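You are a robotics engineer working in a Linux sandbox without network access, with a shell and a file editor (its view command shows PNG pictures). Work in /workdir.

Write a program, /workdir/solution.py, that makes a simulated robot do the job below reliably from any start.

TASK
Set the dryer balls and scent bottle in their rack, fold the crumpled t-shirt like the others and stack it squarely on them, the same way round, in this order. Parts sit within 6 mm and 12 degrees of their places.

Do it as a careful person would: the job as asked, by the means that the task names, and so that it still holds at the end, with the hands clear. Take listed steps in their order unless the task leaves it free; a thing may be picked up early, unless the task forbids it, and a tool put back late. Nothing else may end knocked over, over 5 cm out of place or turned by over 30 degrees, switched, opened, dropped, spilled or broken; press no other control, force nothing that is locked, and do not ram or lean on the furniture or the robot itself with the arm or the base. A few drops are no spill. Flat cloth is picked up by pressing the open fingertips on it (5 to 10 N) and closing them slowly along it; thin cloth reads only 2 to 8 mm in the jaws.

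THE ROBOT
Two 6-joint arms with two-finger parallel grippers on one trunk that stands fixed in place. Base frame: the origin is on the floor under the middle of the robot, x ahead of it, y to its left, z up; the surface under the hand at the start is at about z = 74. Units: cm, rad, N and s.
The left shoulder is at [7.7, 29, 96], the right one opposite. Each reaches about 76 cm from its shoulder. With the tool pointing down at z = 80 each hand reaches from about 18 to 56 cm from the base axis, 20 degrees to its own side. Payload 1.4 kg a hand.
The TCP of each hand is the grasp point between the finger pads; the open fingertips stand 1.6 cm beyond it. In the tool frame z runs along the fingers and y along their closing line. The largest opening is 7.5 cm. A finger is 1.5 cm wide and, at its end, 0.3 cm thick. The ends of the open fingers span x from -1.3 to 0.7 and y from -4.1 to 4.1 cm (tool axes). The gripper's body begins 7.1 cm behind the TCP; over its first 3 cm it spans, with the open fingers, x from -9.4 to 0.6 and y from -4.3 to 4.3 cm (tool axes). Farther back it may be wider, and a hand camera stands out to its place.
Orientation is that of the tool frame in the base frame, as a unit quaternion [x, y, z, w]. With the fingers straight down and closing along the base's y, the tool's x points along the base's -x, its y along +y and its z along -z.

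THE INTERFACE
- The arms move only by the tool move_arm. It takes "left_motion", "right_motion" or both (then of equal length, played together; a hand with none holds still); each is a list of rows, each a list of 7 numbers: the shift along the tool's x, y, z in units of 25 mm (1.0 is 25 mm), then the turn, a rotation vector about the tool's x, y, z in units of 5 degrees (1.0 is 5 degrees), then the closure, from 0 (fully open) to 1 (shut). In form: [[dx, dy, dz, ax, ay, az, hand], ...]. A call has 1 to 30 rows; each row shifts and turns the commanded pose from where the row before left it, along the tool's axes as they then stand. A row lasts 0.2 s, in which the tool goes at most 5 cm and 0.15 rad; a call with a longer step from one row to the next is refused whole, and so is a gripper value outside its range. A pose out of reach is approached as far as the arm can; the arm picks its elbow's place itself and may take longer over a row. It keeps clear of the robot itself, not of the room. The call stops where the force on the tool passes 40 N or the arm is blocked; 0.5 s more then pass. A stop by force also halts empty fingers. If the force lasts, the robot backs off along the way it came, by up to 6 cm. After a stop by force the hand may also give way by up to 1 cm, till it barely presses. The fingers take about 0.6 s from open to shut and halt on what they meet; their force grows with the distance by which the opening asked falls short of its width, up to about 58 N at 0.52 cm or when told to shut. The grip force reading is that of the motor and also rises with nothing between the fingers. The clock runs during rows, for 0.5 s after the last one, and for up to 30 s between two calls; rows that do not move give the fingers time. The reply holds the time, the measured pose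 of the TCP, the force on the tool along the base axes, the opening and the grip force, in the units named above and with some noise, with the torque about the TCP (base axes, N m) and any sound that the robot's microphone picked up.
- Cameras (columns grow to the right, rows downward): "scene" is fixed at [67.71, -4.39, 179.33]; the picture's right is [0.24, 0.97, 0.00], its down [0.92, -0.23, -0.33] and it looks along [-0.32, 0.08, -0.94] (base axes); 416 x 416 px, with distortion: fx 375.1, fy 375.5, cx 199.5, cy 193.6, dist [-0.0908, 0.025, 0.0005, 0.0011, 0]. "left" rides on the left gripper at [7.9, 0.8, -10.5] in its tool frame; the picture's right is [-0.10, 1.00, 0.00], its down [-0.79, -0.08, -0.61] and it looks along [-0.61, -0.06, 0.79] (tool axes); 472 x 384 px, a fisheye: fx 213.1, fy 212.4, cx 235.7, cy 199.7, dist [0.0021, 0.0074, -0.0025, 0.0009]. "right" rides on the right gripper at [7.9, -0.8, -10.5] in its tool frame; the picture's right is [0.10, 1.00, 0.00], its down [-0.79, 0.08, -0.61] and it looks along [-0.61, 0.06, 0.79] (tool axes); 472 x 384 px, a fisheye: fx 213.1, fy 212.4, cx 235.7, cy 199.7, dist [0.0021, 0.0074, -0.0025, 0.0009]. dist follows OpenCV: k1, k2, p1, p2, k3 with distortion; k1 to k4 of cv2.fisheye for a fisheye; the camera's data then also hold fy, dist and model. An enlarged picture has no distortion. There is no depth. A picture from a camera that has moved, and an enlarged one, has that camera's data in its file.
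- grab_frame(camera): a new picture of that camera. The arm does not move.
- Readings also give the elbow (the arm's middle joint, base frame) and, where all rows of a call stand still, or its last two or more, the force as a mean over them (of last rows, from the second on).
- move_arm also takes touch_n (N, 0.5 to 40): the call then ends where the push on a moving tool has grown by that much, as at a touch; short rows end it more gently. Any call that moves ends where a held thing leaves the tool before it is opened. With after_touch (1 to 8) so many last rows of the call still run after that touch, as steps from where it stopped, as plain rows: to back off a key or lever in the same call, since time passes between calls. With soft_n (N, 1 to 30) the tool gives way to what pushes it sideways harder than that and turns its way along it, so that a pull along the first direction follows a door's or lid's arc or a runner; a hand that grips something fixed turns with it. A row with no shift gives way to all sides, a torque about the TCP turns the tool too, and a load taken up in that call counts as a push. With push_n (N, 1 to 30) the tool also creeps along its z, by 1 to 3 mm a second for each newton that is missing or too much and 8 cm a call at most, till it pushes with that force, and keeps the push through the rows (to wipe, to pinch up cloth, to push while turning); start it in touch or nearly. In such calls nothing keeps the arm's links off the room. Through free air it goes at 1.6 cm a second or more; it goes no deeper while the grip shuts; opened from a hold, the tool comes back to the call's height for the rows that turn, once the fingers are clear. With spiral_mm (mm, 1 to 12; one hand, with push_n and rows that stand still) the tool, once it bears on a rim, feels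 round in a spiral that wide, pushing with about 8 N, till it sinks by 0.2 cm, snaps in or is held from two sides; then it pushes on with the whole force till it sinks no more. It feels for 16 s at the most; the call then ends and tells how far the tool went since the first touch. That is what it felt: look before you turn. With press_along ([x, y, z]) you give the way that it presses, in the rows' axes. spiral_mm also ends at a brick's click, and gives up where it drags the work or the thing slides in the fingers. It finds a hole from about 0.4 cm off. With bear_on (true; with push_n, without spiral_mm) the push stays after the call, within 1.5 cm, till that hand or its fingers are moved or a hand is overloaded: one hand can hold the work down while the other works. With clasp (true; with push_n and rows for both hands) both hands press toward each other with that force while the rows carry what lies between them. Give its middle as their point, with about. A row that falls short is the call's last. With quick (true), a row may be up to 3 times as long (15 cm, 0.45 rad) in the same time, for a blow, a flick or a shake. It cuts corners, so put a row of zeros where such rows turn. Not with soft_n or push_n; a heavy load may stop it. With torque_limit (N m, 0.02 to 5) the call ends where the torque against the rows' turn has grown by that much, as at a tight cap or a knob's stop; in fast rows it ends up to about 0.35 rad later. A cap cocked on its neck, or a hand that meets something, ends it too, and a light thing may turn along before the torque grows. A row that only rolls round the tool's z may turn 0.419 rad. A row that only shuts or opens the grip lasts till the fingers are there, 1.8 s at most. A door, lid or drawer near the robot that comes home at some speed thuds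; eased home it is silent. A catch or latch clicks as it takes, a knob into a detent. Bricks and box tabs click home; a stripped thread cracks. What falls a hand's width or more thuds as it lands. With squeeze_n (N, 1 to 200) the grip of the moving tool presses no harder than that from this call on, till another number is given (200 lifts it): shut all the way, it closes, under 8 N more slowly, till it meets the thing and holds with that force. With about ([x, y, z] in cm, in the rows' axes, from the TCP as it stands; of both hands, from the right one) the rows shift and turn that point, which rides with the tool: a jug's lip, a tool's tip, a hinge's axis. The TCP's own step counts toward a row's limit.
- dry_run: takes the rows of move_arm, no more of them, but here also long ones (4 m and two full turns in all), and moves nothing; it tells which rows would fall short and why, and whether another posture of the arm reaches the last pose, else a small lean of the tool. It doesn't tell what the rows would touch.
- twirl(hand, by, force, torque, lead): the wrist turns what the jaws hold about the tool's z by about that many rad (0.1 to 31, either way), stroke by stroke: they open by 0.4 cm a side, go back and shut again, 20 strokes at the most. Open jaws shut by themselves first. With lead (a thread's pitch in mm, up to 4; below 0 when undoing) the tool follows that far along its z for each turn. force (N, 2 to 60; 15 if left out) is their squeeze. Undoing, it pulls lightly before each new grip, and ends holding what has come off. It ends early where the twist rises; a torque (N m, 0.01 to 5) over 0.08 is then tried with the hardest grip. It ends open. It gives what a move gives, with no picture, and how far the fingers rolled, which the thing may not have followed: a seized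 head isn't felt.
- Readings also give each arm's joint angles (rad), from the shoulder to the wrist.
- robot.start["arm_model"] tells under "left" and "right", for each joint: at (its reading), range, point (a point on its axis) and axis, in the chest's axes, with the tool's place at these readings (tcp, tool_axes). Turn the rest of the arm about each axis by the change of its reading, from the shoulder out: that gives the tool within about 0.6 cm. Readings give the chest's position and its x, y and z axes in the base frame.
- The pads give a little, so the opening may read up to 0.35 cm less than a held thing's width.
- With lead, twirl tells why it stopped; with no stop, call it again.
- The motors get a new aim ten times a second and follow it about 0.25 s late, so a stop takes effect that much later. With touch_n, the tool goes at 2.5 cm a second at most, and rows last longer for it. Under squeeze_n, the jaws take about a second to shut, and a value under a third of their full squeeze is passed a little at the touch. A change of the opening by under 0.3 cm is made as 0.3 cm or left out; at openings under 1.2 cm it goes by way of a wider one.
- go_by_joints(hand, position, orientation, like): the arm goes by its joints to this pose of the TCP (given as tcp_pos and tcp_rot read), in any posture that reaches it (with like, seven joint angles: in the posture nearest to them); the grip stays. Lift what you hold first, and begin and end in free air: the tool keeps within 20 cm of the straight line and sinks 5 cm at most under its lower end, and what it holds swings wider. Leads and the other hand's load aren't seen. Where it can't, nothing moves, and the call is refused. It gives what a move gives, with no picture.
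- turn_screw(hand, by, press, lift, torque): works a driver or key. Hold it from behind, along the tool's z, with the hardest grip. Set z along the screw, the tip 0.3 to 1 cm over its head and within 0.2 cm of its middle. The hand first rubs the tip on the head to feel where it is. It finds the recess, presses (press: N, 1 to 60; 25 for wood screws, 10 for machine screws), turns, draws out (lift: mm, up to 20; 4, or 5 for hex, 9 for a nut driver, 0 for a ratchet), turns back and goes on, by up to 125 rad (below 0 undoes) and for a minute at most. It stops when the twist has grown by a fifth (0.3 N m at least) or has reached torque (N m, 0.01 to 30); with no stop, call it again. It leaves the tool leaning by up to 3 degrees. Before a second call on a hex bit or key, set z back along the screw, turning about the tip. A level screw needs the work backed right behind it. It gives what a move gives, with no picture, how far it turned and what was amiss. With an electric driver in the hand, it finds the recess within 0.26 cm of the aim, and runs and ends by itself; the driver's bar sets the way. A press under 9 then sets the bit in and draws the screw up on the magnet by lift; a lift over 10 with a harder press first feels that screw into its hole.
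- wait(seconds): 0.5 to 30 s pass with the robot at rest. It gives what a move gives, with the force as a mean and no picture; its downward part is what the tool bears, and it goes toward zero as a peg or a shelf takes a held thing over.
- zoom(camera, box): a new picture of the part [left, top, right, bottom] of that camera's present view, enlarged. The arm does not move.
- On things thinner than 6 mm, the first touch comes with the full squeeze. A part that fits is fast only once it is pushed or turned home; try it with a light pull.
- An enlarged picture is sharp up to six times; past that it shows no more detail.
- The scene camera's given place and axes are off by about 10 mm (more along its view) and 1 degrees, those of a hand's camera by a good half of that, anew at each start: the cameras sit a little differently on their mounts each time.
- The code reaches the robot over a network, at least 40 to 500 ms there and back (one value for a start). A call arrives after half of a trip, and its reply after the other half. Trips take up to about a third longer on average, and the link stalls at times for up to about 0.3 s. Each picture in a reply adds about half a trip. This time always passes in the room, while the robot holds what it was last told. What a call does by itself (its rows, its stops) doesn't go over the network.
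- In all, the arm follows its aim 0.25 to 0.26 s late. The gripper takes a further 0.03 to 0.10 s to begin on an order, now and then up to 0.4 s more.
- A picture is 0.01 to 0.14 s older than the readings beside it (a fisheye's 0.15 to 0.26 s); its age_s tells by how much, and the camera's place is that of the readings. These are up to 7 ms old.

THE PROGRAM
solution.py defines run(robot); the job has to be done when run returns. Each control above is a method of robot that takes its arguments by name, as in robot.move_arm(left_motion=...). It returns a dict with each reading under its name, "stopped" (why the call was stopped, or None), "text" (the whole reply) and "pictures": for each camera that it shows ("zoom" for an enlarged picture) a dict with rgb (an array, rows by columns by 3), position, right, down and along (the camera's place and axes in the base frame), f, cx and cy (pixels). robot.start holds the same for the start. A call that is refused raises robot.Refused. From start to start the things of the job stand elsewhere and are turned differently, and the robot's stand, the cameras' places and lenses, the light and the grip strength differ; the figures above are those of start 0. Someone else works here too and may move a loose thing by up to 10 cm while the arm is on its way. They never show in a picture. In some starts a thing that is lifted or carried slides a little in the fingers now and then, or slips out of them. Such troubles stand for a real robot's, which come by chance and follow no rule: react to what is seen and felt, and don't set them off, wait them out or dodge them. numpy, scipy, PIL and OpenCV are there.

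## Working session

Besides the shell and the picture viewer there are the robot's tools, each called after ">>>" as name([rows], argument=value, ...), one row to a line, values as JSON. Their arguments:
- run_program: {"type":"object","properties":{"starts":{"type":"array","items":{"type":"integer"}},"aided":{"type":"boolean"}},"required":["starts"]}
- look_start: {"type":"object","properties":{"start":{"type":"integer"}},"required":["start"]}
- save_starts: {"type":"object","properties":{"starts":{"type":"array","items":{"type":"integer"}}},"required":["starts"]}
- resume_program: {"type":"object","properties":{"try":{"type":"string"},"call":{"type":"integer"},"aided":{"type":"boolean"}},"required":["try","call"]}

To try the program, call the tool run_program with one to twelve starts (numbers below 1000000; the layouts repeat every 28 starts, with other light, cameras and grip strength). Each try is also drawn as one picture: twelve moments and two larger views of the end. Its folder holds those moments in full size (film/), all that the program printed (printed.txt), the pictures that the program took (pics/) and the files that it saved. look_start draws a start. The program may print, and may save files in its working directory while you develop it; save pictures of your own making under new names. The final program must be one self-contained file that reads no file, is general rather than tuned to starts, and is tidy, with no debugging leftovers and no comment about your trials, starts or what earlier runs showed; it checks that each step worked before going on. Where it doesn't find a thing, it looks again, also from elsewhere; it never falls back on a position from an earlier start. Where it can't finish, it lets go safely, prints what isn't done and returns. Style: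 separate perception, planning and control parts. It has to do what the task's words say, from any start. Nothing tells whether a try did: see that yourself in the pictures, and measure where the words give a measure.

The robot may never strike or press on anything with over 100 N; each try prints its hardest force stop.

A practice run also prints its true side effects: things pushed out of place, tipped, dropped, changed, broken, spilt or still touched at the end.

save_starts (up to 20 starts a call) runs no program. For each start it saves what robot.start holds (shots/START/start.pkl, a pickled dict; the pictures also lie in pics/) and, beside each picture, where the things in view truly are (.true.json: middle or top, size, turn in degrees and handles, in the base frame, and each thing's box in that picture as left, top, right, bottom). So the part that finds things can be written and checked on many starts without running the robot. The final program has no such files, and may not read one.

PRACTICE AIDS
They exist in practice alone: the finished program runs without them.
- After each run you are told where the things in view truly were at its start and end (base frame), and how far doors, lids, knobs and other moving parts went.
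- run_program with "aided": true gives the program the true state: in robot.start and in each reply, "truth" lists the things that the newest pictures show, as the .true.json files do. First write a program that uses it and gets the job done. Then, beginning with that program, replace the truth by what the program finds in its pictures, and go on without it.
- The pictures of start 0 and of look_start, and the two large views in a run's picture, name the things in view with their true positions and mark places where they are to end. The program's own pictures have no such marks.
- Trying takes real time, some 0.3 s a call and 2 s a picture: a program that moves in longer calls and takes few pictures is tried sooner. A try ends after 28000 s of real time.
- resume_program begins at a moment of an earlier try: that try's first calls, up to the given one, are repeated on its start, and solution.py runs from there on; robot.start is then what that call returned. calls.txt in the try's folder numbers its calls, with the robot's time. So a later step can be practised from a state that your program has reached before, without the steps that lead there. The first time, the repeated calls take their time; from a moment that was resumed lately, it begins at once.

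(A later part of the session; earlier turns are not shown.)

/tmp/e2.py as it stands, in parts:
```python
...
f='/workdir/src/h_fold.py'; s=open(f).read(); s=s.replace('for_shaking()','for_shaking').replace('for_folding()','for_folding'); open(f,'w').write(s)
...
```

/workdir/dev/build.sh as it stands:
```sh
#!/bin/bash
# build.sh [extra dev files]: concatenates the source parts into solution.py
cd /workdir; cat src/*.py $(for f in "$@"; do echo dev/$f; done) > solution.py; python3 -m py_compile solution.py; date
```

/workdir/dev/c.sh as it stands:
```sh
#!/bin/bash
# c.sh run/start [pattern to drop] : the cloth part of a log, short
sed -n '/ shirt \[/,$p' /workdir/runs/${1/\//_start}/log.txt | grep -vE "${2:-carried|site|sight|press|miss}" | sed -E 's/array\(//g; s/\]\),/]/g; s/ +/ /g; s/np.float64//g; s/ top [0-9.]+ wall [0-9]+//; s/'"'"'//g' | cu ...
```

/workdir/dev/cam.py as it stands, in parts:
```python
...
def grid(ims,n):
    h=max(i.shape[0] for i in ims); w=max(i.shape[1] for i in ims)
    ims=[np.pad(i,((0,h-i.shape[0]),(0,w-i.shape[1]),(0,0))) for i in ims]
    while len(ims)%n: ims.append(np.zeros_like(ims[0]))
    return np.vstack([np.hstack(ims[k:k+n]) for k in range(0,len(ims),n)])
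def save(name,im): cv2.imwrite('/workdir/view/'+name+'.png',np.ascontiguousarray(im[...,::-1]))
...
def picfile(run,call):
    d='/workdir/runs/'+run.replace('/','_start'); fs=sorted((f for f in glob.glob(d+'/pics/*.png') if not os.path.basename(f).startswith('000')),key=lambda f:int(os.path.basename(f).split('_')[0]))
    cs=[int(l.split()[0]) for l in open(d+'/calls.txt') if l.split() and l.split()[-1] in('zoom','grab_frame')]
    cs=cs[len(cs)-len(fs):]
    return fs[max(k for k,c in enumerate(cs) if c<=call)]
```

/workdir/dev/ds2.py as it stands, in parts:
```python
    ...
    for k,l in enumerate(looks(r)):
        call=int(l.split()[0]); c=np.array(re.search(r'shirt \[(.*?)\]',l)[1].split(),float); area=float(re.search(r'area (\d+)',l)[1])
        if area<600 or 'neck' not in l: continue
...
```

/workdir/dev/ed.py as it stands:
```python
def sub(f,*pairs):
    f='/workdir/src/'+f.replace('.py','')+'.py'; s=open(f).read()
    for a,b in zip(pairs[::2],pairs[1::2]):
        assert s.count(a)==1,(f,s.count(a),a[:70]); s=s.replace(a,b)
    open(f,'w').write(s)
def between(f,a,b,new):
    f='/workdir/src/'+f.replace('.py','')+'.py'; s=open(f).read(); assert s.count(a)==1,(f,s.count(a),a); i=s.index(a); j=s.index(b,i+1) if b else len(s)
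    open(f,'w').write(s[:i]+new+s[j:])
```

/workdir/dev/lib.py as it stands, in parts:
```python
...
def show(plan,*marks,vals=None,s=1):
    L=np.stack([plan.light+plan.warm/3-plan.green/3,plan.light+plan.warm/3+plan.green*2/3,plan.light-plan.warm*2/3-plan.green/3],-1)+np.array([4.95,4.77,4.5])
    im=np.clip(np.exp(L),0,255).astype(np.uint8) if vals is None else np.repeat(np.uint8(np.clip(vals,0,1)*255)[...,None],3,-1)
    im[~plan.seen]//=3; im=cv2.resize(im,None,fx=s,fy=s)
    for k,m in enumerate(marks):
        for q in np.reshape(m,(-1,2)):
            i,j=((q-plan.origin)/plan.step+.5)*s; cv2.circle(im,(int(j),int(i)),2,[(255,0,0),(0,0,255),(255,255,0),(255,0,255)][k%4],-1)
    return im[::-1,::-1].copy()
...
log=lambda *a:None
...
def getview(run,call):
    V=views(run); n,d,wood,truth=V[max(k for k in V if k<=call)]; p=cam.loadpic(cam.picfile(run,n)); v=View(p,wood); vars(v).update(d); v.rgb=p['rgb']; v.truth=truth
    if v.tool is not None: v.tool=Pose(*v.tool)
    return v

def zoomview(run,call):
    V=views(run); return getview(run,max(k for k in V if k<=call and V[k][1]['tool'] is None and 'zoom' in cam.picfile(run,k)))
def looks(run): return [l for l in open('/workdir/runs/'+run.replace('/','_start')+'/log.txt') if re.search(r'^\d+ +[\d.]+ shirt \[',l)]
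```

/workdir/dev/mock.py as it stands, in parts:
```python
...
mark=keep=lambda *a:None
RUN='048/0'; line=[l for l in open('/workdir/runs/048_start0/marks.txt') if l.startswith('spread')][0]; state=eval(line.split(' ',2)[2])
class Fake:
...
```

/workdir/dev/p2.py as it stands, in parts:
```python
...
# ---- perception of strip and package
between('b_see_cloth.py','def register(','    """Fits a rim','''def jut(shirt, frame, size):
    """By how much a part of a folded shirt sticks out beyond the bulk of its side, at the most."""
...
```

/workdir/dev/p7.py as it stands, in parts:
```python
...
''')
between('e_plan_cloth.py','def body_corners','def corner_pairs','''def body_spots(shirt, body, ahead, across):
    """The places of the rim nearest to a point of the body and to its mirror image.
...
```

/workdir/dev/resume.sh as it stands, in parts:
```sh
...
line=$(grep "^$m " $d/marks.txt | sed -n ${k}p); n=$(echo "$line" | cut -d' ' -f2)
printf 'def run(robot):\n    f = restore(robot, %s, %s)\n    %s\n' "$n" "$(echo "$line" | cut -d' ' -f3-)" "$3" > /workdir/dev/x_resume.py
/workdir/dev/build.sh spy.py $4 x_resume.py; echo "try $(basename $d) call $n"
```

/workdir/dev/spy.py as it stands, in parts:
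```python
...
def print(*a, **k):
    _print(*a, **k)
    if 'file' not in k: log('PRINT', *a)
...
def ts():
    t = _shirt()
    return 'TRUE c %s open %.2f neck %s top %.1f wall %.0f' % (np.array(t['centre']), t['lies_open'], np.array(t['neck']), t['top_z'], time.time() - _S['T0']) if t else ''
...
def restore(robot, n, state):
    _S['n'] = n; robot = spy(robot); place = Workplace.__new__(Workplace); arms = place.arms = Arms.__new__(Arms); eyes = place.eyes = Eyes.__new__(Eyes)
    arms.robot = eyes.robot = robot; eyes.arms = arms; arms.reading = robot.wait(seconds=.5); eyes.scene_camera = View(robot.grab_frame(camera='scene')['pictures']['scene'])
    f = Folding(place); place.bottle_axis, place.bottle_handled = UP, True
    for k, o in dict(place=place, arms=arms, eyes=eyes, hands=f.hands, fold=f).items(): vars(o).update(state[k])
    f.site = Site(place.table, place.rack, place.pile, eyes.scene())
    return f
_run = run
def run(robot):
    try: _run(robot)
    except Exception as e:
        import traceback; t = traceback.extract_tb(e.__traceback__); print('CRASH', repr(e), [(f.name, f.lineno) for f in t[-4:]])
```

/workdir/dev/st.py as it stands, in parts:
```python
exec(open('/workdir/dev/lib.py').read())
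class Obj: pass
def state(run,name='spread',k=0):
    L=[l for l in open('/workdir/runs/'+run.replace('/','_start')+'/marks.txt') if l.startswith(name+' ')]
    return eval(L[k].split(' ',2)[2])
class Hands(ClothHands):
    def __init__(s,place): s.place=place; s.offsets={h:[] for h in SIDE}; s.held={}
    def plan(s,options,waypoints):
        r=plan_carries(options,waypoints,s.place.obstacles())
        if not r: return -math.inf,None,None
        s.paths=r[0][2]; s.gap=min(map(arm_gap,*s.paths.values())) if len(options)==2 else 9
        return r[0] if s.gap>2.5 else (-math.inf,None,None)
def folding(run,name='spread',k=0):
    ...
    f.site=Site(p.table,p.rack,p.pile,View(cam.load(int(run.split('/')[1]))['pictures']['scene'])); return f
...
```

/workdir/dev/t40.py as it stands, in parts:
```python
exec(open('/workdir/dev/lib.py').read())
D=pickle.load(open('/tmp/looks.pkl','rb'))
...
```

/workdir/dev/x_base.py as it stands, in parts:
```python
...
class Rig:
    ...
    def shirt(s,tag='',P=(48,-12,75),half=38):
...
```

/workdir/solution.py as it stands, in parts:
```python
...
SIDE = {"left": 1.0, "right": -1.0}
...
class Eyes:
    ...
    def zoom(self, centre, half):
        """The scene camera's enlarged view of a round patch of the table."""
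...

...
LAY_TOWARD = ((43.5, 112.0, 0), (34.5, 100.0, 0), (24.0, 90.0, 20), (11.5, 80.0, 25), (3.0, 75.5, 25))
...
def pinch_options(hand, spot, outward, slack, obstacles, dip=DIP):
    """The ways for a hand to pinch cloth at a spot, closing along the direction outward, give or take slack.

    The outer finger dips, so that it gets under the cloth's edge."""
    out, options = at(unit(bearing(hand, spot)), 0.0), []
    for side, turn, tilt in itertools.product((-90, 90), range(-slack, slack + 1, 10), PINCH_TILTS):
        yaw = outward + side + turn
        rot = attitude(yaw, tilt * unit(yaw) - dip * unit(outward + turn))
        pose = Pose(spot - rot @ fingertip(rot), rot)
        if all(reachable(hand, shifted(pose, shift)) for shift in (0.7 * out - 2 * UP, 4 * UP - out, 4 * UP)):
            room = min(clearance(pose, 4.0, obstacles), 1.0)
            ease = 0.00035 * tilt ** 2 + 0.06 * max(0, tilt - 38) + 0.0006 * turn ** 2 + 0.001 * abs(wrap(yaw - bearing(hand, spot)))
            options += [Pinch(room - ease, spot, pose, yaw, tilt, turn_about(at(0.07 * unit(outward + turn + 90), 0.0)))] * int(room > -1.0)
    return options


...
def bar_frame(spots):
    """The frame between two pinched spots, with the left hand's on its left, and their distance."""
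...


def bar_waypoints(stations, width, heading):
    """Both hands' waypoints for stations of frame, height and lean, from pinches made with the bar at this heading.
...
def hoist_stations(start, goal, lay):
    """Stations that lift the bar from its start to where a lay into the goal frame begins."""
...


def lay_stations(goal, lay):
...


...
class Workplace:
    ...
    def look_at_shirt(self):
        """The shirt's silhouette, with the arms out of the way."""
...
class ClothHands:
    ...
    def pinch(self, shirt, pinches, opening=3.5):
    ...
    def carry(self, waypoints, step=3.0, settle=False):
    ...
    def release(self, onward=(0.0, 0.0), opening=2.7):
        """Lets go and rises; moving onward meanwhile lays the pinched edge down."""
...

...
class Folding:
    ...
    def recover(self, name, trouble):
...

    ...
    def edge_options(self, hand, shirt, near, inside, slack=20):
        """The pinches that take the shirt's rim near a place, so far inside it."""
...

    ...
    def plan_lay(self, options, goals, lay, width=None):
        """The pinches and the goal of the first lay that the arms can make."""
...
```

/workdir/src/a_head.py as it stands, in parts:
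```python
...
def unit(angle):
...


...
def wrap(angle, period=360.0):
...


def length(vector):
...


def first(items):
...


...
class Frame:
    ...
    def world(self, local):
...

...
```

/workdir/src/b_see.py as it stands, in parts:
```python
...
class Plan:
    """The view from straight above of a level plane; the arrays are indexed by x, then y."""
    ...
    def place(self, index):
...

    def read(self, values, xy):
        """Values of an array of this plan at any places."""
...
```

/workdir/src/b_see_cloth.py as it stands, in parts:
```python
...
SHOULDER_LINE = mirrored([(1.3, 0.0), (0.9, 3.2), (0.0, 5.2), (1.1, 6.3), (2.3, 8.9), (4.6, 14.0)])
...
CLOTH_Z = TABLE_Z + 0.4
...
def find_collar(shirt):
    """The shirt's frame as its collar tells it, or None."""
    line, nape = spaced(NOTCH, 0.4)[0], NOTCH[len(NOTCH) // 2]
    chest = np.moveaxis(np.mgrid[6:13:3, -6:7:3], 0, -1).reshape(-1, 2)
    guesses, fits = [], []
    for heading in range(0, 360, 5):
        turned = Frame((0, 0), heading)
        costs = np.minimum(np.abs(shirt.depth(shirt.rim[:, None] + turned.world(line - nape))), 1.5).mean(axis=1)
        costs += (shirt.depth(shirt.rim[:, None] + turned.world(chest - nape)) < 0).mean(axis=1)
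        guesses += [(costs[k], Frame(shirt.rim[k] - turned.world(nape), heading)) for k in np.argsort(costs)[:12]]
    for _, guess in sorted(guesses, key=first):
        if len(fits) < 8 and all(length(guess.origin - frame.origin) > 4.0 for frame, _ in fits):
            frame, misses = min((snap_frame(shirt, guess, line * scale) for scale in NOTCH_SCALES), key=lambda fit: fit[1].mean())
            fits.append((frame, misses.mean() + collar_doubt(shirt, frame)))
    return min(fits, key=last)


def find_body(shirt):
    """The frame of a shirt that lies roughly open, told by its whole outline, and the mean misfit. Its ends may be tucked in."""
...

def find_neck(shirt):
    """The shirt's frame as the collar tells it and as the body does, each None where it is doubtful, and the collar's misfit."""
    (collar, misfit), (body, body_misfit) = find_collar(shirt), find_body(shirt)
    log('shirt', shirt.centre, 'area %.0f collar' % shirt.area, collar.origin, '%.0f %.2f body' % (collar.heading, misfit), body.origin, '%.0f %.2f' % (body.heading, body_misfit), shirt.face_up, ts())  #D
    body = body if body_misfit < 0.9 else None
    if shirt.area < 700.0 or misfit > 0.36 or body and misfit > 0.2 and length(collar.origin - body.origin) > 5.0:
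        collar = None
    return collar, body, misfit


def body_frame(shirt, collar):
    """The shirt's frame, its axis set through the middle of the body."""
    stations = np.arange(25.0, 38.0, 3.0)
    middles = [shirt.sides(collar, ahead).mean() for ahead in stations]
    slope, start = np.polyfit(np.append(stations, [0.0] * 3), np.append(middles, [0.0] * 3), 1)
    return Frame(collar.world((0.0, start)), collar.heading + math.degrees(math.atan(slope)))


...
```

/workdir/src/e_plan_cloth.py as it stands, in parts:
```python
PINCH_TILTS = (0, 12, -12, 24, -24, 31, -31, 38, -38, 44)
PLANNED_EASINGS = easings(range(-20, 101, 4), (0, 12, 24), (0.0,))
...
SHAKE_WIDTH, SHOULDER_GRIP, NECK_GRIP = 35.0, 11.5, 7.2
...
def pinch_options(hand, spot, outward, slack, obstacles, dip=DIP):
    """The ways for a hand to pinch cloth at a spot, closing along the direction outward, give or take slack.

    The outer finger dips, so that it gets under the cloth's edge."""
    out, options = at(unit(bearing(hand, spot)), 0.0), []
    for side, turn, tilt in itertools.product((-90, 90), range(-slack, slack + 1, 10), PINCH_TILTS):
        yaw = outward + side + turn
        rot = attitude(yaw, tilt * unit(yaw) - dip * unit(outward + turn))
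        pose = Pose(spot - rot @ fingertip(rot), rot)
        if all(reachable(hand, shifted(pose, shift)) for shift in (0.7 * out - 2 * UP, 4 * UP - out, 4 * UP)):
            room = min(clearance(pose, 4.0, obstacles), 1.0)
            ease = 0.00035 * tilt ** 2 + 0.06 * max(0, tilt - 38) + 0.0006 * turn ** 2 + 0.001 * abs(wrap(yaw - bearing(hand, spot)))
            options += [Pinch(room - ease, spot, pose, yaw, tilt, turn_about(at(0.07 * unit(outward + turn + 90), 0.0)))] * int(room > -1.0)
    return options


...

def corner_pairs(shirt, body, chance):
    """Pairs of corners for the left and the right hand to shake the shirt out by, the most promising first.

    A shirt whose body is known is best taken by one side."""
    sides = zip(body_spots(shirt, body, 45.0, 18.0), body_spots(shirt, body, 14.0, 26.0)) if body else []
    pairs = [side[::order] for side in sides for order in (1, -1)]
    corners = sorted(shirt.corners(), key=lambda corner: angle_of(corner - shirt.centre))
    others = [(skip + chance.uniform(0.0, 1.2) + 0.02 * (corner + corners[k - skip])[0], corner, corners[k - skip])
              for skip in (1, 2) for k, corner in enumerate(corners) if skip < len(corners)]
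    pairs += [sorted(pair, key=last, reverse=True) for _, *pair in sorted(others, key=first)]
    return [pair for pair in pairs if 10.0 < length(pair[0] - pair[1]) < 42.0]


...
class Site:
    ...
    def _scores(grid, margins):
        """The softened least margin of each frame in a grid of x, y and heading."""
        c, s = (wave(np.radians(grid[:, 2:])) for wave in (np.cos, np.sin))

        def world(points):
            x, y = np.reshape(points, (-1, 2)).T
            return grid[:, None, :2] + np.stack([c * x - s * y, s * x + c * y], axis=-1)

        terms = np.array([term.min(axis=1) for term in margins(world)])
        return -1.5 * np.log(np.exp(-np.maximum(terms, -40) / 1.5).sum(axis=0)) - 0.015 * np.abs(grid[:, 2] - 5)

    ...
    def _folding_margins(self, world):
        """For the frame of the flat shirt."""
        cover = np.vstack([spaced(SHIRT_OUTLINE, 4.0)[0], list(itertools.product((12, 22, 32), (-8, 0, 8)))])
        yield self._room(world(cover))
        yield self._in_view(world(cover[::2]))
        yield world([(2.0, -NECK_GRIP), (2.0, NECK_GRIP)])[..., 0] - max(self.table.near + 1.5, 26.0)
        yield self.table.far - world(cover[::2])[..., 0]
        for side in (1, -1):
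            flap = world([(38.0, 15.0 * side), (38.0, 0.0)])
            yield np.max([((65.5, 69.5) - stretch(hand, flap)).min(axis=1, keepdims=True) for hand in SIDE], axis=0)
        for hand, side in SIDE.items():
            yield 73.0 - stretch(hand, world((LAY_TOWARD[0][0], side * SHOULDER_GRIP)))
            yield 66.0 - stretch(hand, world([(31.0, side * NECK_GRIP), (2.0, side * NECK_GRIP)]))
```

View /workdir/view/a.png

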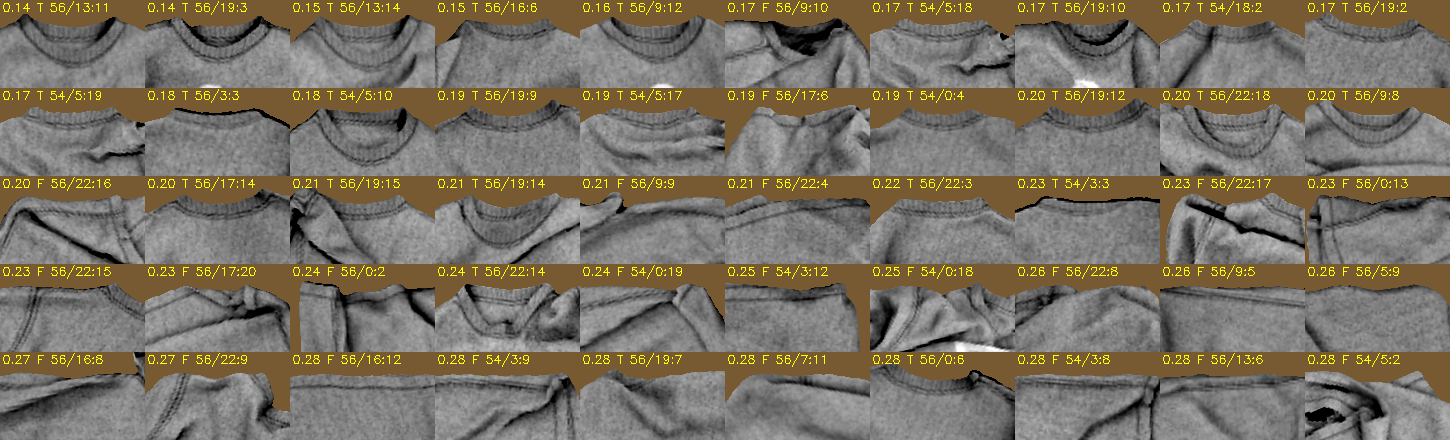

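```bash
cd /workdir/dev; cat > e_tmp.py <<'EOF'
from ed import *
between('b_see_cloth','    """The shirt\'s frame as its collar tells it, or None."""','    line, nape','    """The shirt\'s frame as its collar tells it, and the doubt about it."""\n')
between('b_see_cloth','def find_neck(shirt):','def body_frame(','''def find_neck(shirt):
    """The shirt's frame as the collar tells it and as the body does, each None where it is doubtful."""
    (collar, doubt), (body, misfit) = find_collar(shirt), find_body(shirt)
    log('shirt', shirt.centre, 'area %.0f collar' % shirt.area, collar.origin, '%.0f %.2f body' % (collar.heading, doubt), body.origin, '%.0f %.2f' % (body.heading, misfit), shirt.face_up, ts())  #D
    return collar if doubt < 0.22 and shirt.area > 600.0 else None, body if misfit < 0.9 else None


''')
sub('e_plan_cloth',"np.abs(grid[:, 2] - 5)","np.abs(wrap(grid[:, 2] - 5))",
"PINCH_TILTS = (0, 12, -12, 24, -24, 31, -31, 38, -38, 44)","PINCH_TILTS = (0, 12, -12, 24, -24, 31, -31, 38, -38)",
" + 0.06 * max(0, tilt - 38)","",
"        yield world([(2.0, -NECK_GRIP), (2.0, NECK_GRIP)])[..., 0] - max(self.table.near + 1.5, 26.0)\n",
"        yield world([(2.0, -NECK_GRIP), (2.0, NECK_GRIP)])[..., 0] - 26.0\n        yield 2.0 * (world(SHOULDER_LINE)[..., 0] - self.table.near - 2.0)\n",
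"def corner_pairs(","""def shoulder_spots(shirt, collar, reach):
    \"\"\"The places on the shoulders that lie so far from the tips of the collar, the left hand's first.\"\"\"
    spots = []
    for side in (1.0, -1.0)[::-1 if shirt.face_up else 1]:
        tip = collar.world((0.0, 5.2 * side))
        misses = 3.0 * np.abs(length(shirt.rim - tip) - reach) + length(shirt.rim - tip - reach * unit(collar.heading + 58 * side))
        spots.append(shirt.rim[misses.argmin()])
    return spots


def corner_pairs(""")
EOF
python e_tmp.py; grep -n "def wrap" -A3 ../src/a_head.py; cat > t44.py <<'EOF'
exec(open('/workdir/dev/st.py').read())
seen=set()
for run in ('056','054'):
  for d in sorted(glob.glob(f'/workdir/runs/{run}_start*')):
    s=d.split('start')[1]
    if s in seen: continue
    try: f=folding(run+'/'+s)
    except Exception as e: continue
    seen.add(s); g=f.site.for_folding[0]; G=np.array([(*g.origin,g.heading)])
    c,sn=np.cos(np.radians(g.heading)),np.sin(np.radians(g.heading))
    T=[t.min() for t in f.site._folding_margins(lambda p:g.world(np.reshape(p,(-1,2)))[None])]
    print('%3s near %.0f'%(s,f.place.table.near),g.origin,'%3.0f'%g.heading,'%.1f'%f.site._scores(G,f.site._folding_margins)[0],np.array(T).round(0))
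EOF
python t44.py
```

```text
61:def wrap(angle, period=360.0):
62-    return (angle + period / 2) % period - period / 2
63-
64-
  0 near 24 [27.5 -4.5]   5 0.3 [ 4. 24.  3.  2. 14.  2.  3.  6.  9.  5.  9.]
  1 near 32 [33.5  0. ]   0 -4.3 [ 1. 24. 10. -2. 17. -3. -3. -0.  3. -0.  3.]
 13 near 25 [ 29.  -22.5]  15 -1.0 [ 6. 22.  3.  1. 13.  1.  2.  4.  3.  5. 11.]
 16 near 30 [32.  -4.5]   5 -3.3 [-1. 34.  7.  0. 15. -2. -1.  2.  5.  0.  5.]
 17 near 21 [26.  0.]  -5 -0.7 [ 0. 30.  1.  6. 11.  3.  6.  5.  9.  9. 12.]
 19 near 19 [ 27.5 -13.5]  15 -0.5 [ 2. 19.  2. 10.  8.  2.  2.  9.  9.  4. 10.]
 22 near 16 [26.   1.5]   0 0.8 [ 3. 14.  2. 15.  8.  5.  3.  7. 11.  6. 10.]
 24 near 15 [26.  0.]   0 1.2 [ 8. 13.  2. 18.  6.  4.  4.  7. 10.  7. 10.]
  3 near 30 [32. -6.]   5 -3.6 [-1. 17.  7. -1. 16. -2. -1.  2.  4.  1.  5.]
  5 near 25 [ 30.5 -36. ]  30 -2.1 [-0. 17.  3.  0. 12.  9.  1.  7.  1.  5. 11.]
  7 near 20 [26.  -7.5]   5 0.3 [ 3. 29.  1.  8. 11.  2.  5.  7.  9.  7. 11.]
  9 near 14 [26. -3.]   0 0.8 [ 4. 24.  2. 20.  6.  3.  6.  6.  9.  8. 11.]
 11 near 20 [24.5 -9. ]   0 -1.0 [ 1. 28.  0.  4. 14.  1.  9.  5.  7. 10. 15.]
 14 near 30 [32.  0.]   0 -2.8 [ 4. 33.  8.  0. 15. -1. -1.  1.  5.  1.  5.]
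 18 near 15 [ 27.5 -24. ]  15 -0.1 [ 4. 19.  2. 18.  3.  3.  3.  5.  3.  6. 12.]
 23 near 20 [26.  -7.5]   5 0.3 [ 3. 28.  1.  7. 11.  2.  5.  7.  9.  7. 11.]
 26 near 24 [27.5 -6. ]   5 -0.2 [ 4. 15.  3.  1. 15.  2.  4.  6.  8.  5. 10.]
  4 near 15 [26.  0.]   0 1.1 [ 6. 11.  2. 18.  6.  4.  4.  7. 10.  7. 10.]
  6 near 25 [ 30.5 -28.5]  25 -1.0 [ 7. 19.  3.  2. 11.  4.  0.  7.  3.  4. 10.]
```

```bash
cd /workdir/dev; cat > e_tmp.py <<'EOF'
from ed import *
sub('e_plan_cloth',"31, -31, 38, -38)","31, -31, 38, -38, 41)","0.00035 * tilt ** 2","0.00035 * tilt ** 2 + 0.1 * max(0, tilt - 38)")
EOF
python e_tmp.py; cat > multi.py <<'EOF'
# multi.py 'extra files' 056/3,spread:2,'code' ... : builds solution.py to go on from several marks
import sys,subprocess,re
out=['def run(robot):\n    now = robot.start["time_s"]\n    cases = {}\n']
for i,a in enumerate(sys.argv[2:]):
    r,m,code=a.split(',',2); d='/workdir/runs/'+r.replace('/','_start'); name,_,k=m.partition(':')
    line=[l for l in open(d+'/marks.txt') if l.startswith(name+' ')][int(k or 1)-1]; n=line.split()[1]
    t=float(next(l for l in open(d+'/calls.txt') if l.split()[0]==n).split()[1])
    out.append(f'    def case():\n        _S["cap"] = now + 600\n        f = restore(robot, {n}, {line.split(" ",2)[2].strip()})\n        {code}\n    cases[{t}] = case\n')
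    print('try',d.split('/')[-1],'call',n,'t',t)
out.append('    try: cases[min(cases, key=lambda t: abs(t - now))]()\n    except Exception as e:\n        import traceback; t = traceback.extract_tb(e.__traceback__); print("CRASH", repr(e), [(f.name, f.lineno) for f in t[-4:]])\n')
open('/workdir/dev/x_resume.py','w').write(''.join(out))
subprocess.run(['/workdir/dev/build.sh','spy.py',*sys.argv[1].split(),'x_resume.py'])
EOF
cat > x_lay3.py <<'EOF'


def lays(f, *variants):
    for reach, spread, shake in variants + ((None, 0, 0),):
        shirt = f.place.look_at_shirt(); collar, body = find_neck(shirt)
        if reach is None or collar is None: return
        hands = f.hands; log('  shoulder lay', reach, spread, shake)
        try:
            options = {hand: f.edge_options(hand, shirt, spot, 0.5, 30) for hand, spot in zip(SIDE, shoulder_spots(shirt, collar, reach))}
            more = 0.5 + 0.45 * (reach - 7.0)
            lay = [(a + more * (k > 0), z, lean) for k, (a, z, lean) in enumerate(LAY_TOWARD)]
            pinches, goal = f.plan_lay(options, f.site.for_folding, lay)
            hands.pinch(shirt, pinches)
            start, width = bar_frame({hand: pinch.spot for hand, pinch in pinches.items()})
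            log('   width', width, 'goal', goal.origin, goal.heading)
            hands.carry(bar_waypoints(hoist_stations(start, goal, lay), width + spread, start.heading), 4.0)
            f.eyes.zoom(goal.world((43.0, 0.0)) + (3, 0), 40.0); log('hang')
            hands.carry(bar_waypoints(lay_stations(goal, lay), width + spread, start.heading))
            hands.release(-3.0 * unit(goal.heading), 3.0)
        except Trouble as trouble:
            f.recover('lay', trouble)
EOF
python multi.py x_lay3.py "056/19,spread:2,lays(f,(10,.5,0),(10,.5,0))" "056/0,spread:2,lays(f,(10,.5,0),(10,.5,0))" "056/16,spread:2,lays(f,(10,.5,0),(10,.5,0))"
```

```text
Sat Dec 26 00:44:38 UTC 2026
try 056_start19 call 242 t 315.5
try 056_start0 call 180 t 263.7
try 056_start16 call 510 t 668.4
```

>>> resume_program(try="056_start19", call=242, aided=true)

```text
start 19: the program ran to its end; ended at 392 s after 42 calls; force stops 0; side effects: none; picture: runs/057_start19/film.png
truly, at the start (base frame, cm): wooden ball rack middle [40.7, 21.9, 74.9], turned -77.0 degrees; wool dryer ball middle [31.9, 7.6, 76.6], turned -157.0 degrees; wool dryer ball middle [64.4, 5.3, 76.6], turned 178.0 degrees; wool dryer ball middle [49.8, -2.6, 76.6], turned 28.0 degrees; wool dryer ball middle [40.2, 6.8, 76.6], turned 7.0 degrees; wool dryer ball middle [30.2, -18.5, 76.6], turned -179.0 degrees; wool dryer ball middle [37.0, -2.8, 76.6], turned -80.0 degrees; scent bottle middle [29.5, -8.0, 77.2], turned 150.0 degrees; teal t-shirt middle [45.6, -22.1, 76.2], its own corners (two of the hem, then the upper outer ends) [[41.0, -25.1, 74.3], [45.9, -21.5, 74.2], [49.8, -27.8, 74.1], [39.6, -11.4, 74.1]], the middle of its top edge [49.6, -18.0, 74.2], 22% lying open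; folded teal t-shirt middle [43.5, -47.9, 77.1], turned -65.0 degrees; folded teal t-shirt middle [43.1, -47.8, 75.0], turned -67.0 degrees
truly, at the end (base frame, cm): wooden ball rack middle [38.7, 21.9, 74.9], turned -75.0 degrees; wool dryer ball middle [42.3, 26.3, 77.5], turned -44.0 degrees; wool dryer ball middle [29.7, 23.0, 77.5], turned 112.0 degrees; wool dryer ball middle [31.4, 16.6, 77.6], turned 89.0 degrees; wool dryer ball middle [43.9, 20.0, 77.5], turned 84.0 degrees; wool dryer ball middle [36.1, 24.7, 77.5], turned -72.0 degrees; wool dryer ball middle [37.6, 18.2, 77.5], turned -26.0 degrees; scent bottle middle [48.5, 24.5, 77.7], turned -155.0 degrees; teal t-shirt middle [49.1, -9.0, 74.5], its own corners (two of the hem, then the upper outer ends) [[67.2, 10.4, 74.9], [73.0, -17.7, 74.2], [46.1, -31.1, 74.1], [36.8, 7.3, 74.1]], the middle of its top edge [30.0, -13.6, 74.2], 93% lying open; folded teal t-shirt middle [43.5, -47.9, 77.1], turned -65.0 degrees; folded teal t-shirt middle [43.1, -47.8, 75.0], turned -67.0 degrees
```

>>> resume_program(try="056_start0", call=180, aided=true)

```text
start 0: the program ran to its end; ended at 347 s after 43 calls; force stops 0; side effects: none; picture: runs/058_start0/film.png
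truly, at the start (base frame, cm): wooden ball rack middle [43.7, 32.5, 74.9], turned 52.0 degrees; wool dryer ball middle [33.1, 14.4, 76.6], turned 109.0 degrees; wool dryer ball middle [34.1, -15.7, 76.6], turned -49.0 degrees; wool dryer ball middle [44.7, 9.2, 76.6], turned 97.0 degrees; wool dryer ball middle [67.0, 13.1, 76.6], turned 160.0 degrees; wool dryer ball middle [34.4, 4.3, 76.6], turned -27.0 degrees; wool dryer ball middle [32.4, -31.6, 76.6], turned 64.0 degrees; scent bottle middle [36.9, -5.1, 77.2], turned -6.0 degrees; teal t-shirt middle [52.2, -14.0, 76.2], its own corners (two of the hem, then the upper outer ends) [[47.1, -16.4, 74.3], [52.6, -13.4, 74.2], [55.4, -20.2, 74.1], [47.8, -2.5, 74.1]], the middle of its top edge [56.7, -10.5, 74.2], 22% lying open
truly, at the end (base frame, cm): wooden ball rack middle [43.7, 32.5, 74.9], turned 52.0 degrees; wool dryer ball middle [52.4, 29.8, 77.5], turned 110.0 degrees; wool dryer ball middle [43.3, 28.6, 77.5], turned -29.0 degrees; wool dryer ball middle [47.4, 34.0, 77.5], turned 71.0 degrees; wool dryer ball middle [38.2, 32.7, 77.4], turned 117.0 degrees; wool dryer ball middle [48.3, 24.7, 77.5], turned 77.0 degrees; wool dryer ball middle [42.2, 37.9, 77.5], turned 167.0 degrees; scent bottle middle [35.9, 38.8, 77.7], turned 61.0 degrees; teal t-shirt middle [48.7, -3.8, 74.5], its own corners (two of the hem, then the upper outer ends) [[70.3, 10.5, 74.4], [70.7, -15.7, 74.2], [43.7, -25.5, 74.1], [41.4, 8.4, 76.4]], the middle of its top edge [29.4, -5.3, 74.2], 88% lying open; wooden tray middle [45.0, 73.0, 75.1], turned -90.0 degrees; folded teal t-shirt middle [56.2, -53.7, 77.1], turned -91.0 degrees; folded teal t-shirt middle [56.0, -53.5, 75.0], turned -93.0 degrees
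```

```bash
ls /workdir/runs | tail -4
```

```text
056_start7
056_start9
057_start19
058_start0
```

```bash
cd /workdir; for r in 057/19 058/0; do grep -oE "wall [0-9]+" runs/${r/\//_start}/log.txt | tr '\n' ' '; dev/c.sh $r 'carried|site|sight|miss|passage' 150; done; cd dev; python - <<'EOF'
exec(open('/workdir/dev/lib.py').read())
ims=[]
for r in ('057/19','058/0'):
    for l in open('/workdir/runs/'+r.replace('/','_start')+'/log.txt'):
        if ' hang' in l:
            ims.append(cv2.resize(getview(r,int(l.split()[0])).rgb,(380,380),interpolation=cv2.INTER_AREA))
        elif ' shirt [' in l:
            c=np.array(re.search(r'shirt \[(.*?)\]',l)[1].split(),float); im=show(Plan(zoomview(r,int(l.split()[0])),c,29,CLOTH_Z,0.15)); ims.append(cv2.resize((255*(im/255.)**.7).astype(np.uint8),(380,380)))
cam.save('a',cam.grid([cv2.resize(i,(304,304),interpolation=cv2.INTER_AREA) for i in ims],5))
EOF
```

```text
wall 296 wall 374 wall 454 248 322.5 shirt [ 50.2 -11.2] area 1197 collar [42.1 6.8] 297 0.09 body [34.7 1.1] 317 1.24 False TRUE c [ 51.3 -11.6 74.7] open 0.76 neck [42.2 5.1 7
248 322.5 shoulder lay 10 0.5 0
249 322.5 gap 6.2 margin 1.3
249 322.5 pinch {left: ([56.7, 8.9] 0, 24, 0.8), right: ([32.5, -3.9] 50, 12, 0.9)}
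255 334.2 press 0 {left: lag 2.2 F 6, right: lag 2.0 F 12}
258 337.4 shut [0.2, 0.23]
258 337.4 width 27.371252339814802 goal [ 27.5 -13.5] 15.0
260 342.2 hang
266 355.6 shirt [49.4 -8.9] area 1388 collar [ 28.5 -13.2] 13 0.12 body [ 28.6 -13.8] 373 0.43 False TRUE c [48.9 -9.1 74.6] open 0.89 neck [ 30. -13.
266 355.6 shoulder lay 10 0.5 0
267 355.6 gap 7.3 margin 1.3
267 355.6 pinch {left: ([30.1, 1.6] 242, 0, 0.9), right: ([ 35.5, -26.2] -56, 0, 0.9)}
273 370.0 press 0 {left: lag 1.5 F 8, right: lag 1.6 F 13}
276 373.3 shut [0.2, 0.23]
276 373.3 width 28.34559289053512 goal [ 27.5 -13.5] 15.0
278 377.7 hang
284 391.1 shirt [50.1 -8.9] area 1468 collar [ 28.5 -13.4] 13 0.09 body [ 28.6 -13.5] 13 0.75 False TRUE c [49.1 -9. 74.5] open 0.93 neck [ 30. -13.6 
wall 238 wall 320 wall 400 186 270.6 shirt [49.1 -8. ] area 1061 collar [39.3 8.2] 301 0.07 body [51.4 12.2] 268 1.45 False TRUE c [48.7 -8.7 75. ] open 0.69 neck [40. 6.6 74.2]
186 270.6 shoulder lay 10 0.5 0
187 270.6 gap 7.5 margin 1.3
187 270.6 pinch {left: ([53.8, 10.8] 0, 12, 0.9), right: ([31.4, -3.6] 75, 12, 0.9)}
193 283.8 press 0 {left: lag 1.9 F 8, right: lag 1.9 F 10}
196 288.0 shut [0.24, 0.24]
196 288.0 width 26.60896068133031 goal [27.5 -4.5] 5.0
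198 292.6 hang
205 308.4 shirt [48.7 -1.8] area 1352 collar [27.3 -4.2] 8 0.09 body [27.3 -3.8] 367 0.25 False TRUE c [48.8 -2. 74.6] open 0.88 neck [29.3 -5.1 74.3]
205 308.4 shoulder lay 10 0.5 0
206 308.4 gap 8.0 margin 1.3
206 308.4 pinch {left: ([30.5, 9.9] 237, 0, 0.9), right: ([ 34. , -17.3] -54, 0, 0.9)}
212 324.0 press 0 {left: lag 1.3 F 12, right: lag 1.5 F 12}
215 328.1 shut [0.24, 0.24]
215 328.1 width 27.49628864574374 goal [27.5 -4.5] 5.0
217 332.4 hang
223 346.0 shirt [49.2 -3.7] area 1363 collar [27.4 -4.6] 6 0.13 body [27.4 -4.4] 363 0.32 False TRUE c [48.7 -3.8 74.5] open 0.88 neck [29.4 -5.3 74.2
```

View /workdir/view/a.png

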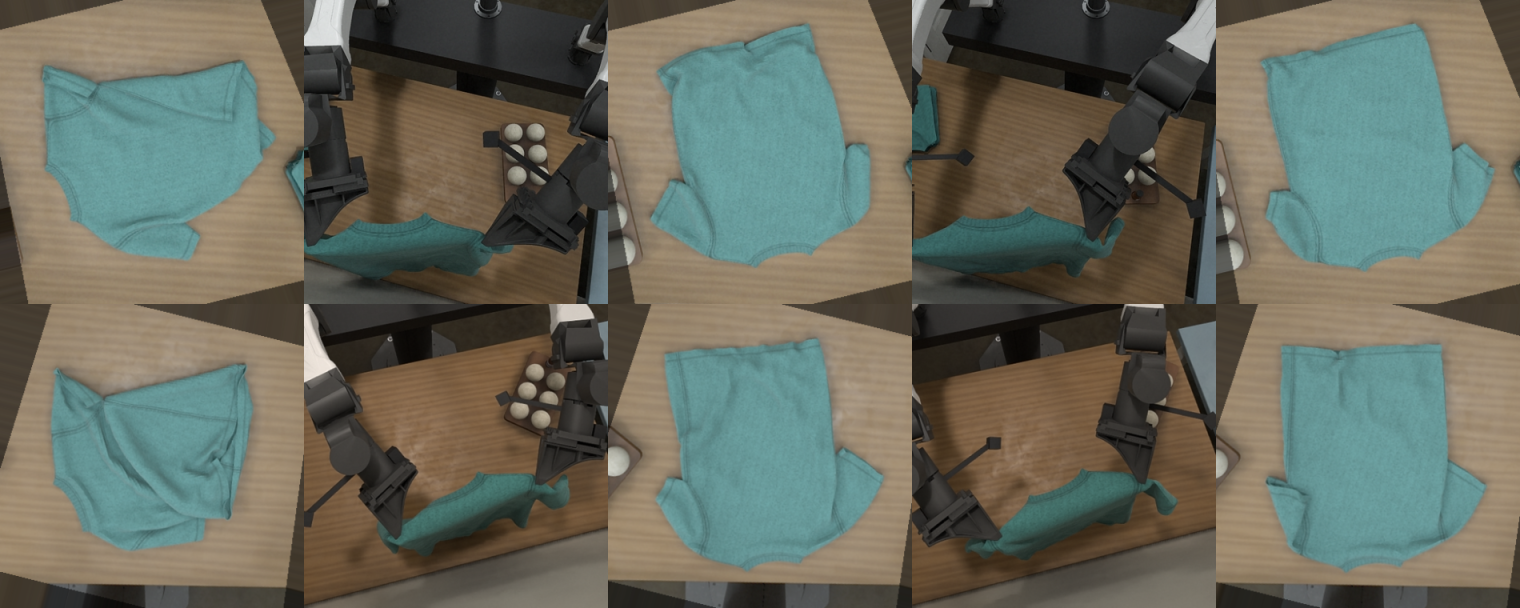

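```bash
cd /workdir; ls runs/056_start9/film; grep -E "^(29[4-9]|30[0-3]) " runs/056_start9/log.txt | cut -c1-260; grep -E "^31[2-3] " runs/056_start24/log.txt | cut -c1-260; cat runs/056_start24/printed.txt | cut -c1-200 | tail -5; grep -n "def arm_balls" -B3 -A28 src/a_head.py
```

```text
00_0s.png
01_57s.png
02_111s.png
03_213s.png
04_369s.png
05_437s.png
06_510s.png
07_636s.png
08_767s.png
09_859s.png
10_976s.png
11_1081s.png
294 438.7    dry 1.2 left hand would fall short: row 8 (row 8: the arm would meet the other arm; short by 0.6 cm and 0.03
295 438.7    gap 1.2 margin 1.0
295 438.7   pinch {'left': (array([ 37.1, -15. ]), -294, -24, -0.3), 'right': (array([ 54.5, -16.2]), 48, 12, 0.7)}
295 438.7    passage [3.2, 2.9, -0.9, 3.2, 2.9, -0.9] enough 3.9
296 447.8    !! STOP stopped in row 3 (right hand): the arm was blocked (forearm on something outside); the commanded pose is now the measured one {'left': array([20.2, 61.6, 95.8]), 'right': array([ 19.9, -60.7,  96.7])}
297 449.4    !! STOP stopped in row 3 (right hand): the arm was blocked; the commanded pose is now the measured one {'left': array([24.4, 61.4, 95.9]), 'right': array([ 19.9, -59.2,  98.3])}
298 450.8    !! STOP stopped in row 2 (right hand): the arm was blocked; the commanded pose is now the measured one {'left': array([25.3, 60.9, 95.8]), 'right': array([ 20.7, -59.3,  98. ])}
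298 450.8 PRINT Spreading the shirt: the arm was stopped in row 2 (right hand): the arm was blocked.
303 455.2 shirt [46.3 -6.4] area 463 collar [55.8 -0.7] 185 0.47 body [12.6 -6.2] 3 2.26 False TRUE c [46.  -7.2 75.7] open 0.30 neck [50.7 -8.2 74.2] top 80.0 wall 750
312 346.1    gap 1.6 margin 1.3
312 346.1   pinch {'left': (array([52.7, 17.2]), -9, 12, 0.9), 'right': (array([34. ,  5.5]), 18, 12, -0.0)}
312 346.1    passage [2.1, -0.3, 2.3, 2.1, -0.3, 2.3] enough 3.5
313 349.2    !! STOP stopped in row 4 (right hand): the force on the tool passed its limit at 40 N (the readings are from after the stop); the commanded pose is now the measured one {'right': array([ 20.2, -62.2,  96.3])}
313 349.2 PRINT Spreading the shirt: the arm was stopped in row 4 (right hand): the force on the tool passed its limit at 40 N (the readings are from after the stop).
Racking a bottle: the fallen bottle is out of reach.
Racking a bottle: the bottle is out of reach.
Racking a bottle: the bottle is not where it was.
Spreading the shirt: the arm was stopped in row 4 (right hand): the force on the tool passed its limit at 40 N (the readings are from after the stop).
Not done: the bottle not in the rack
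195-    return pose.pos + balls[:, :3] @ pose.rot.T, balls[:, 3]
196-
197-
198:def arm_balls(hand, pose, balls=HAND_BALLS):
199-    """Centres and radii of balls that cover the hand, the wrist and the forearm."""
200-    centres, radii = hand_balls(pose, balls)
201-    swing, shoulder, elbow, wrist = (joints(hand, pose) or (-SIDE[hand] * math.radians(bearing(hand, pose.pos)), 1.4, 0.3, 0.0))[:4]
202-    out, pitch = at(unit(math.degrees(-SIDE[hand] * swing)), 0.0), shoulder + elbow + wrist
203-    joint = at(arm_base(hand), 96.0) + 2.0 * out + UPPER_ARM * (math.sin(shoulder) * out + math.cos(shoulder) * UP)
204-    middle, down = pose.pos + pose.rot @ WRIST, math.sin(pitch) * out + math.cos(pitch) * UP
205-    motor = middle - 6.5 * (math.cos(pitch) * out - math.sin(pitch) * UP)
206-    forearm = joint + np.outer((0.93, 0.7, 0.47, 0.23, 0.0), middle - WRIST_LINK * down - joint)
207-    return np.vstack([centres, motor, middle, middle - 6.3 * down, forearm]), np.append(radii, ARM_RADII)
208-
209-
210-def arm_gap(left, right):
211-    """The free space between the two arms at these poses."""
212-    (a, ra), (b, rb) = arm_balls("left", left, HAND_CORNERS), arm_balls("right", right, HAND_CORNERS)
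213-    return (length(a[:, None] - b) - ra[:, None] - rb).min()
214-
215-
216-def drawn_together(left, right, by):
217-    """The two poses, each moved by so much along the line between the arms' nearest parts."""
218-    (a, ra), (b, rb) = arm_balls("left", left, HAND_CORNERS), arm_balls("right", right, HAND_CORNERS)
219-    i, j = np.unravel_index((length(a[:, None] - b) - ra[:, None] - rb).argmin(), (len(a), len(b)))
220-    way = by * (b[j] - a[i]) / length(b[j] - a[i])
221-    return Pose(left.pos + way, left.rot), Pose(right.pos - way, right.rot)
```

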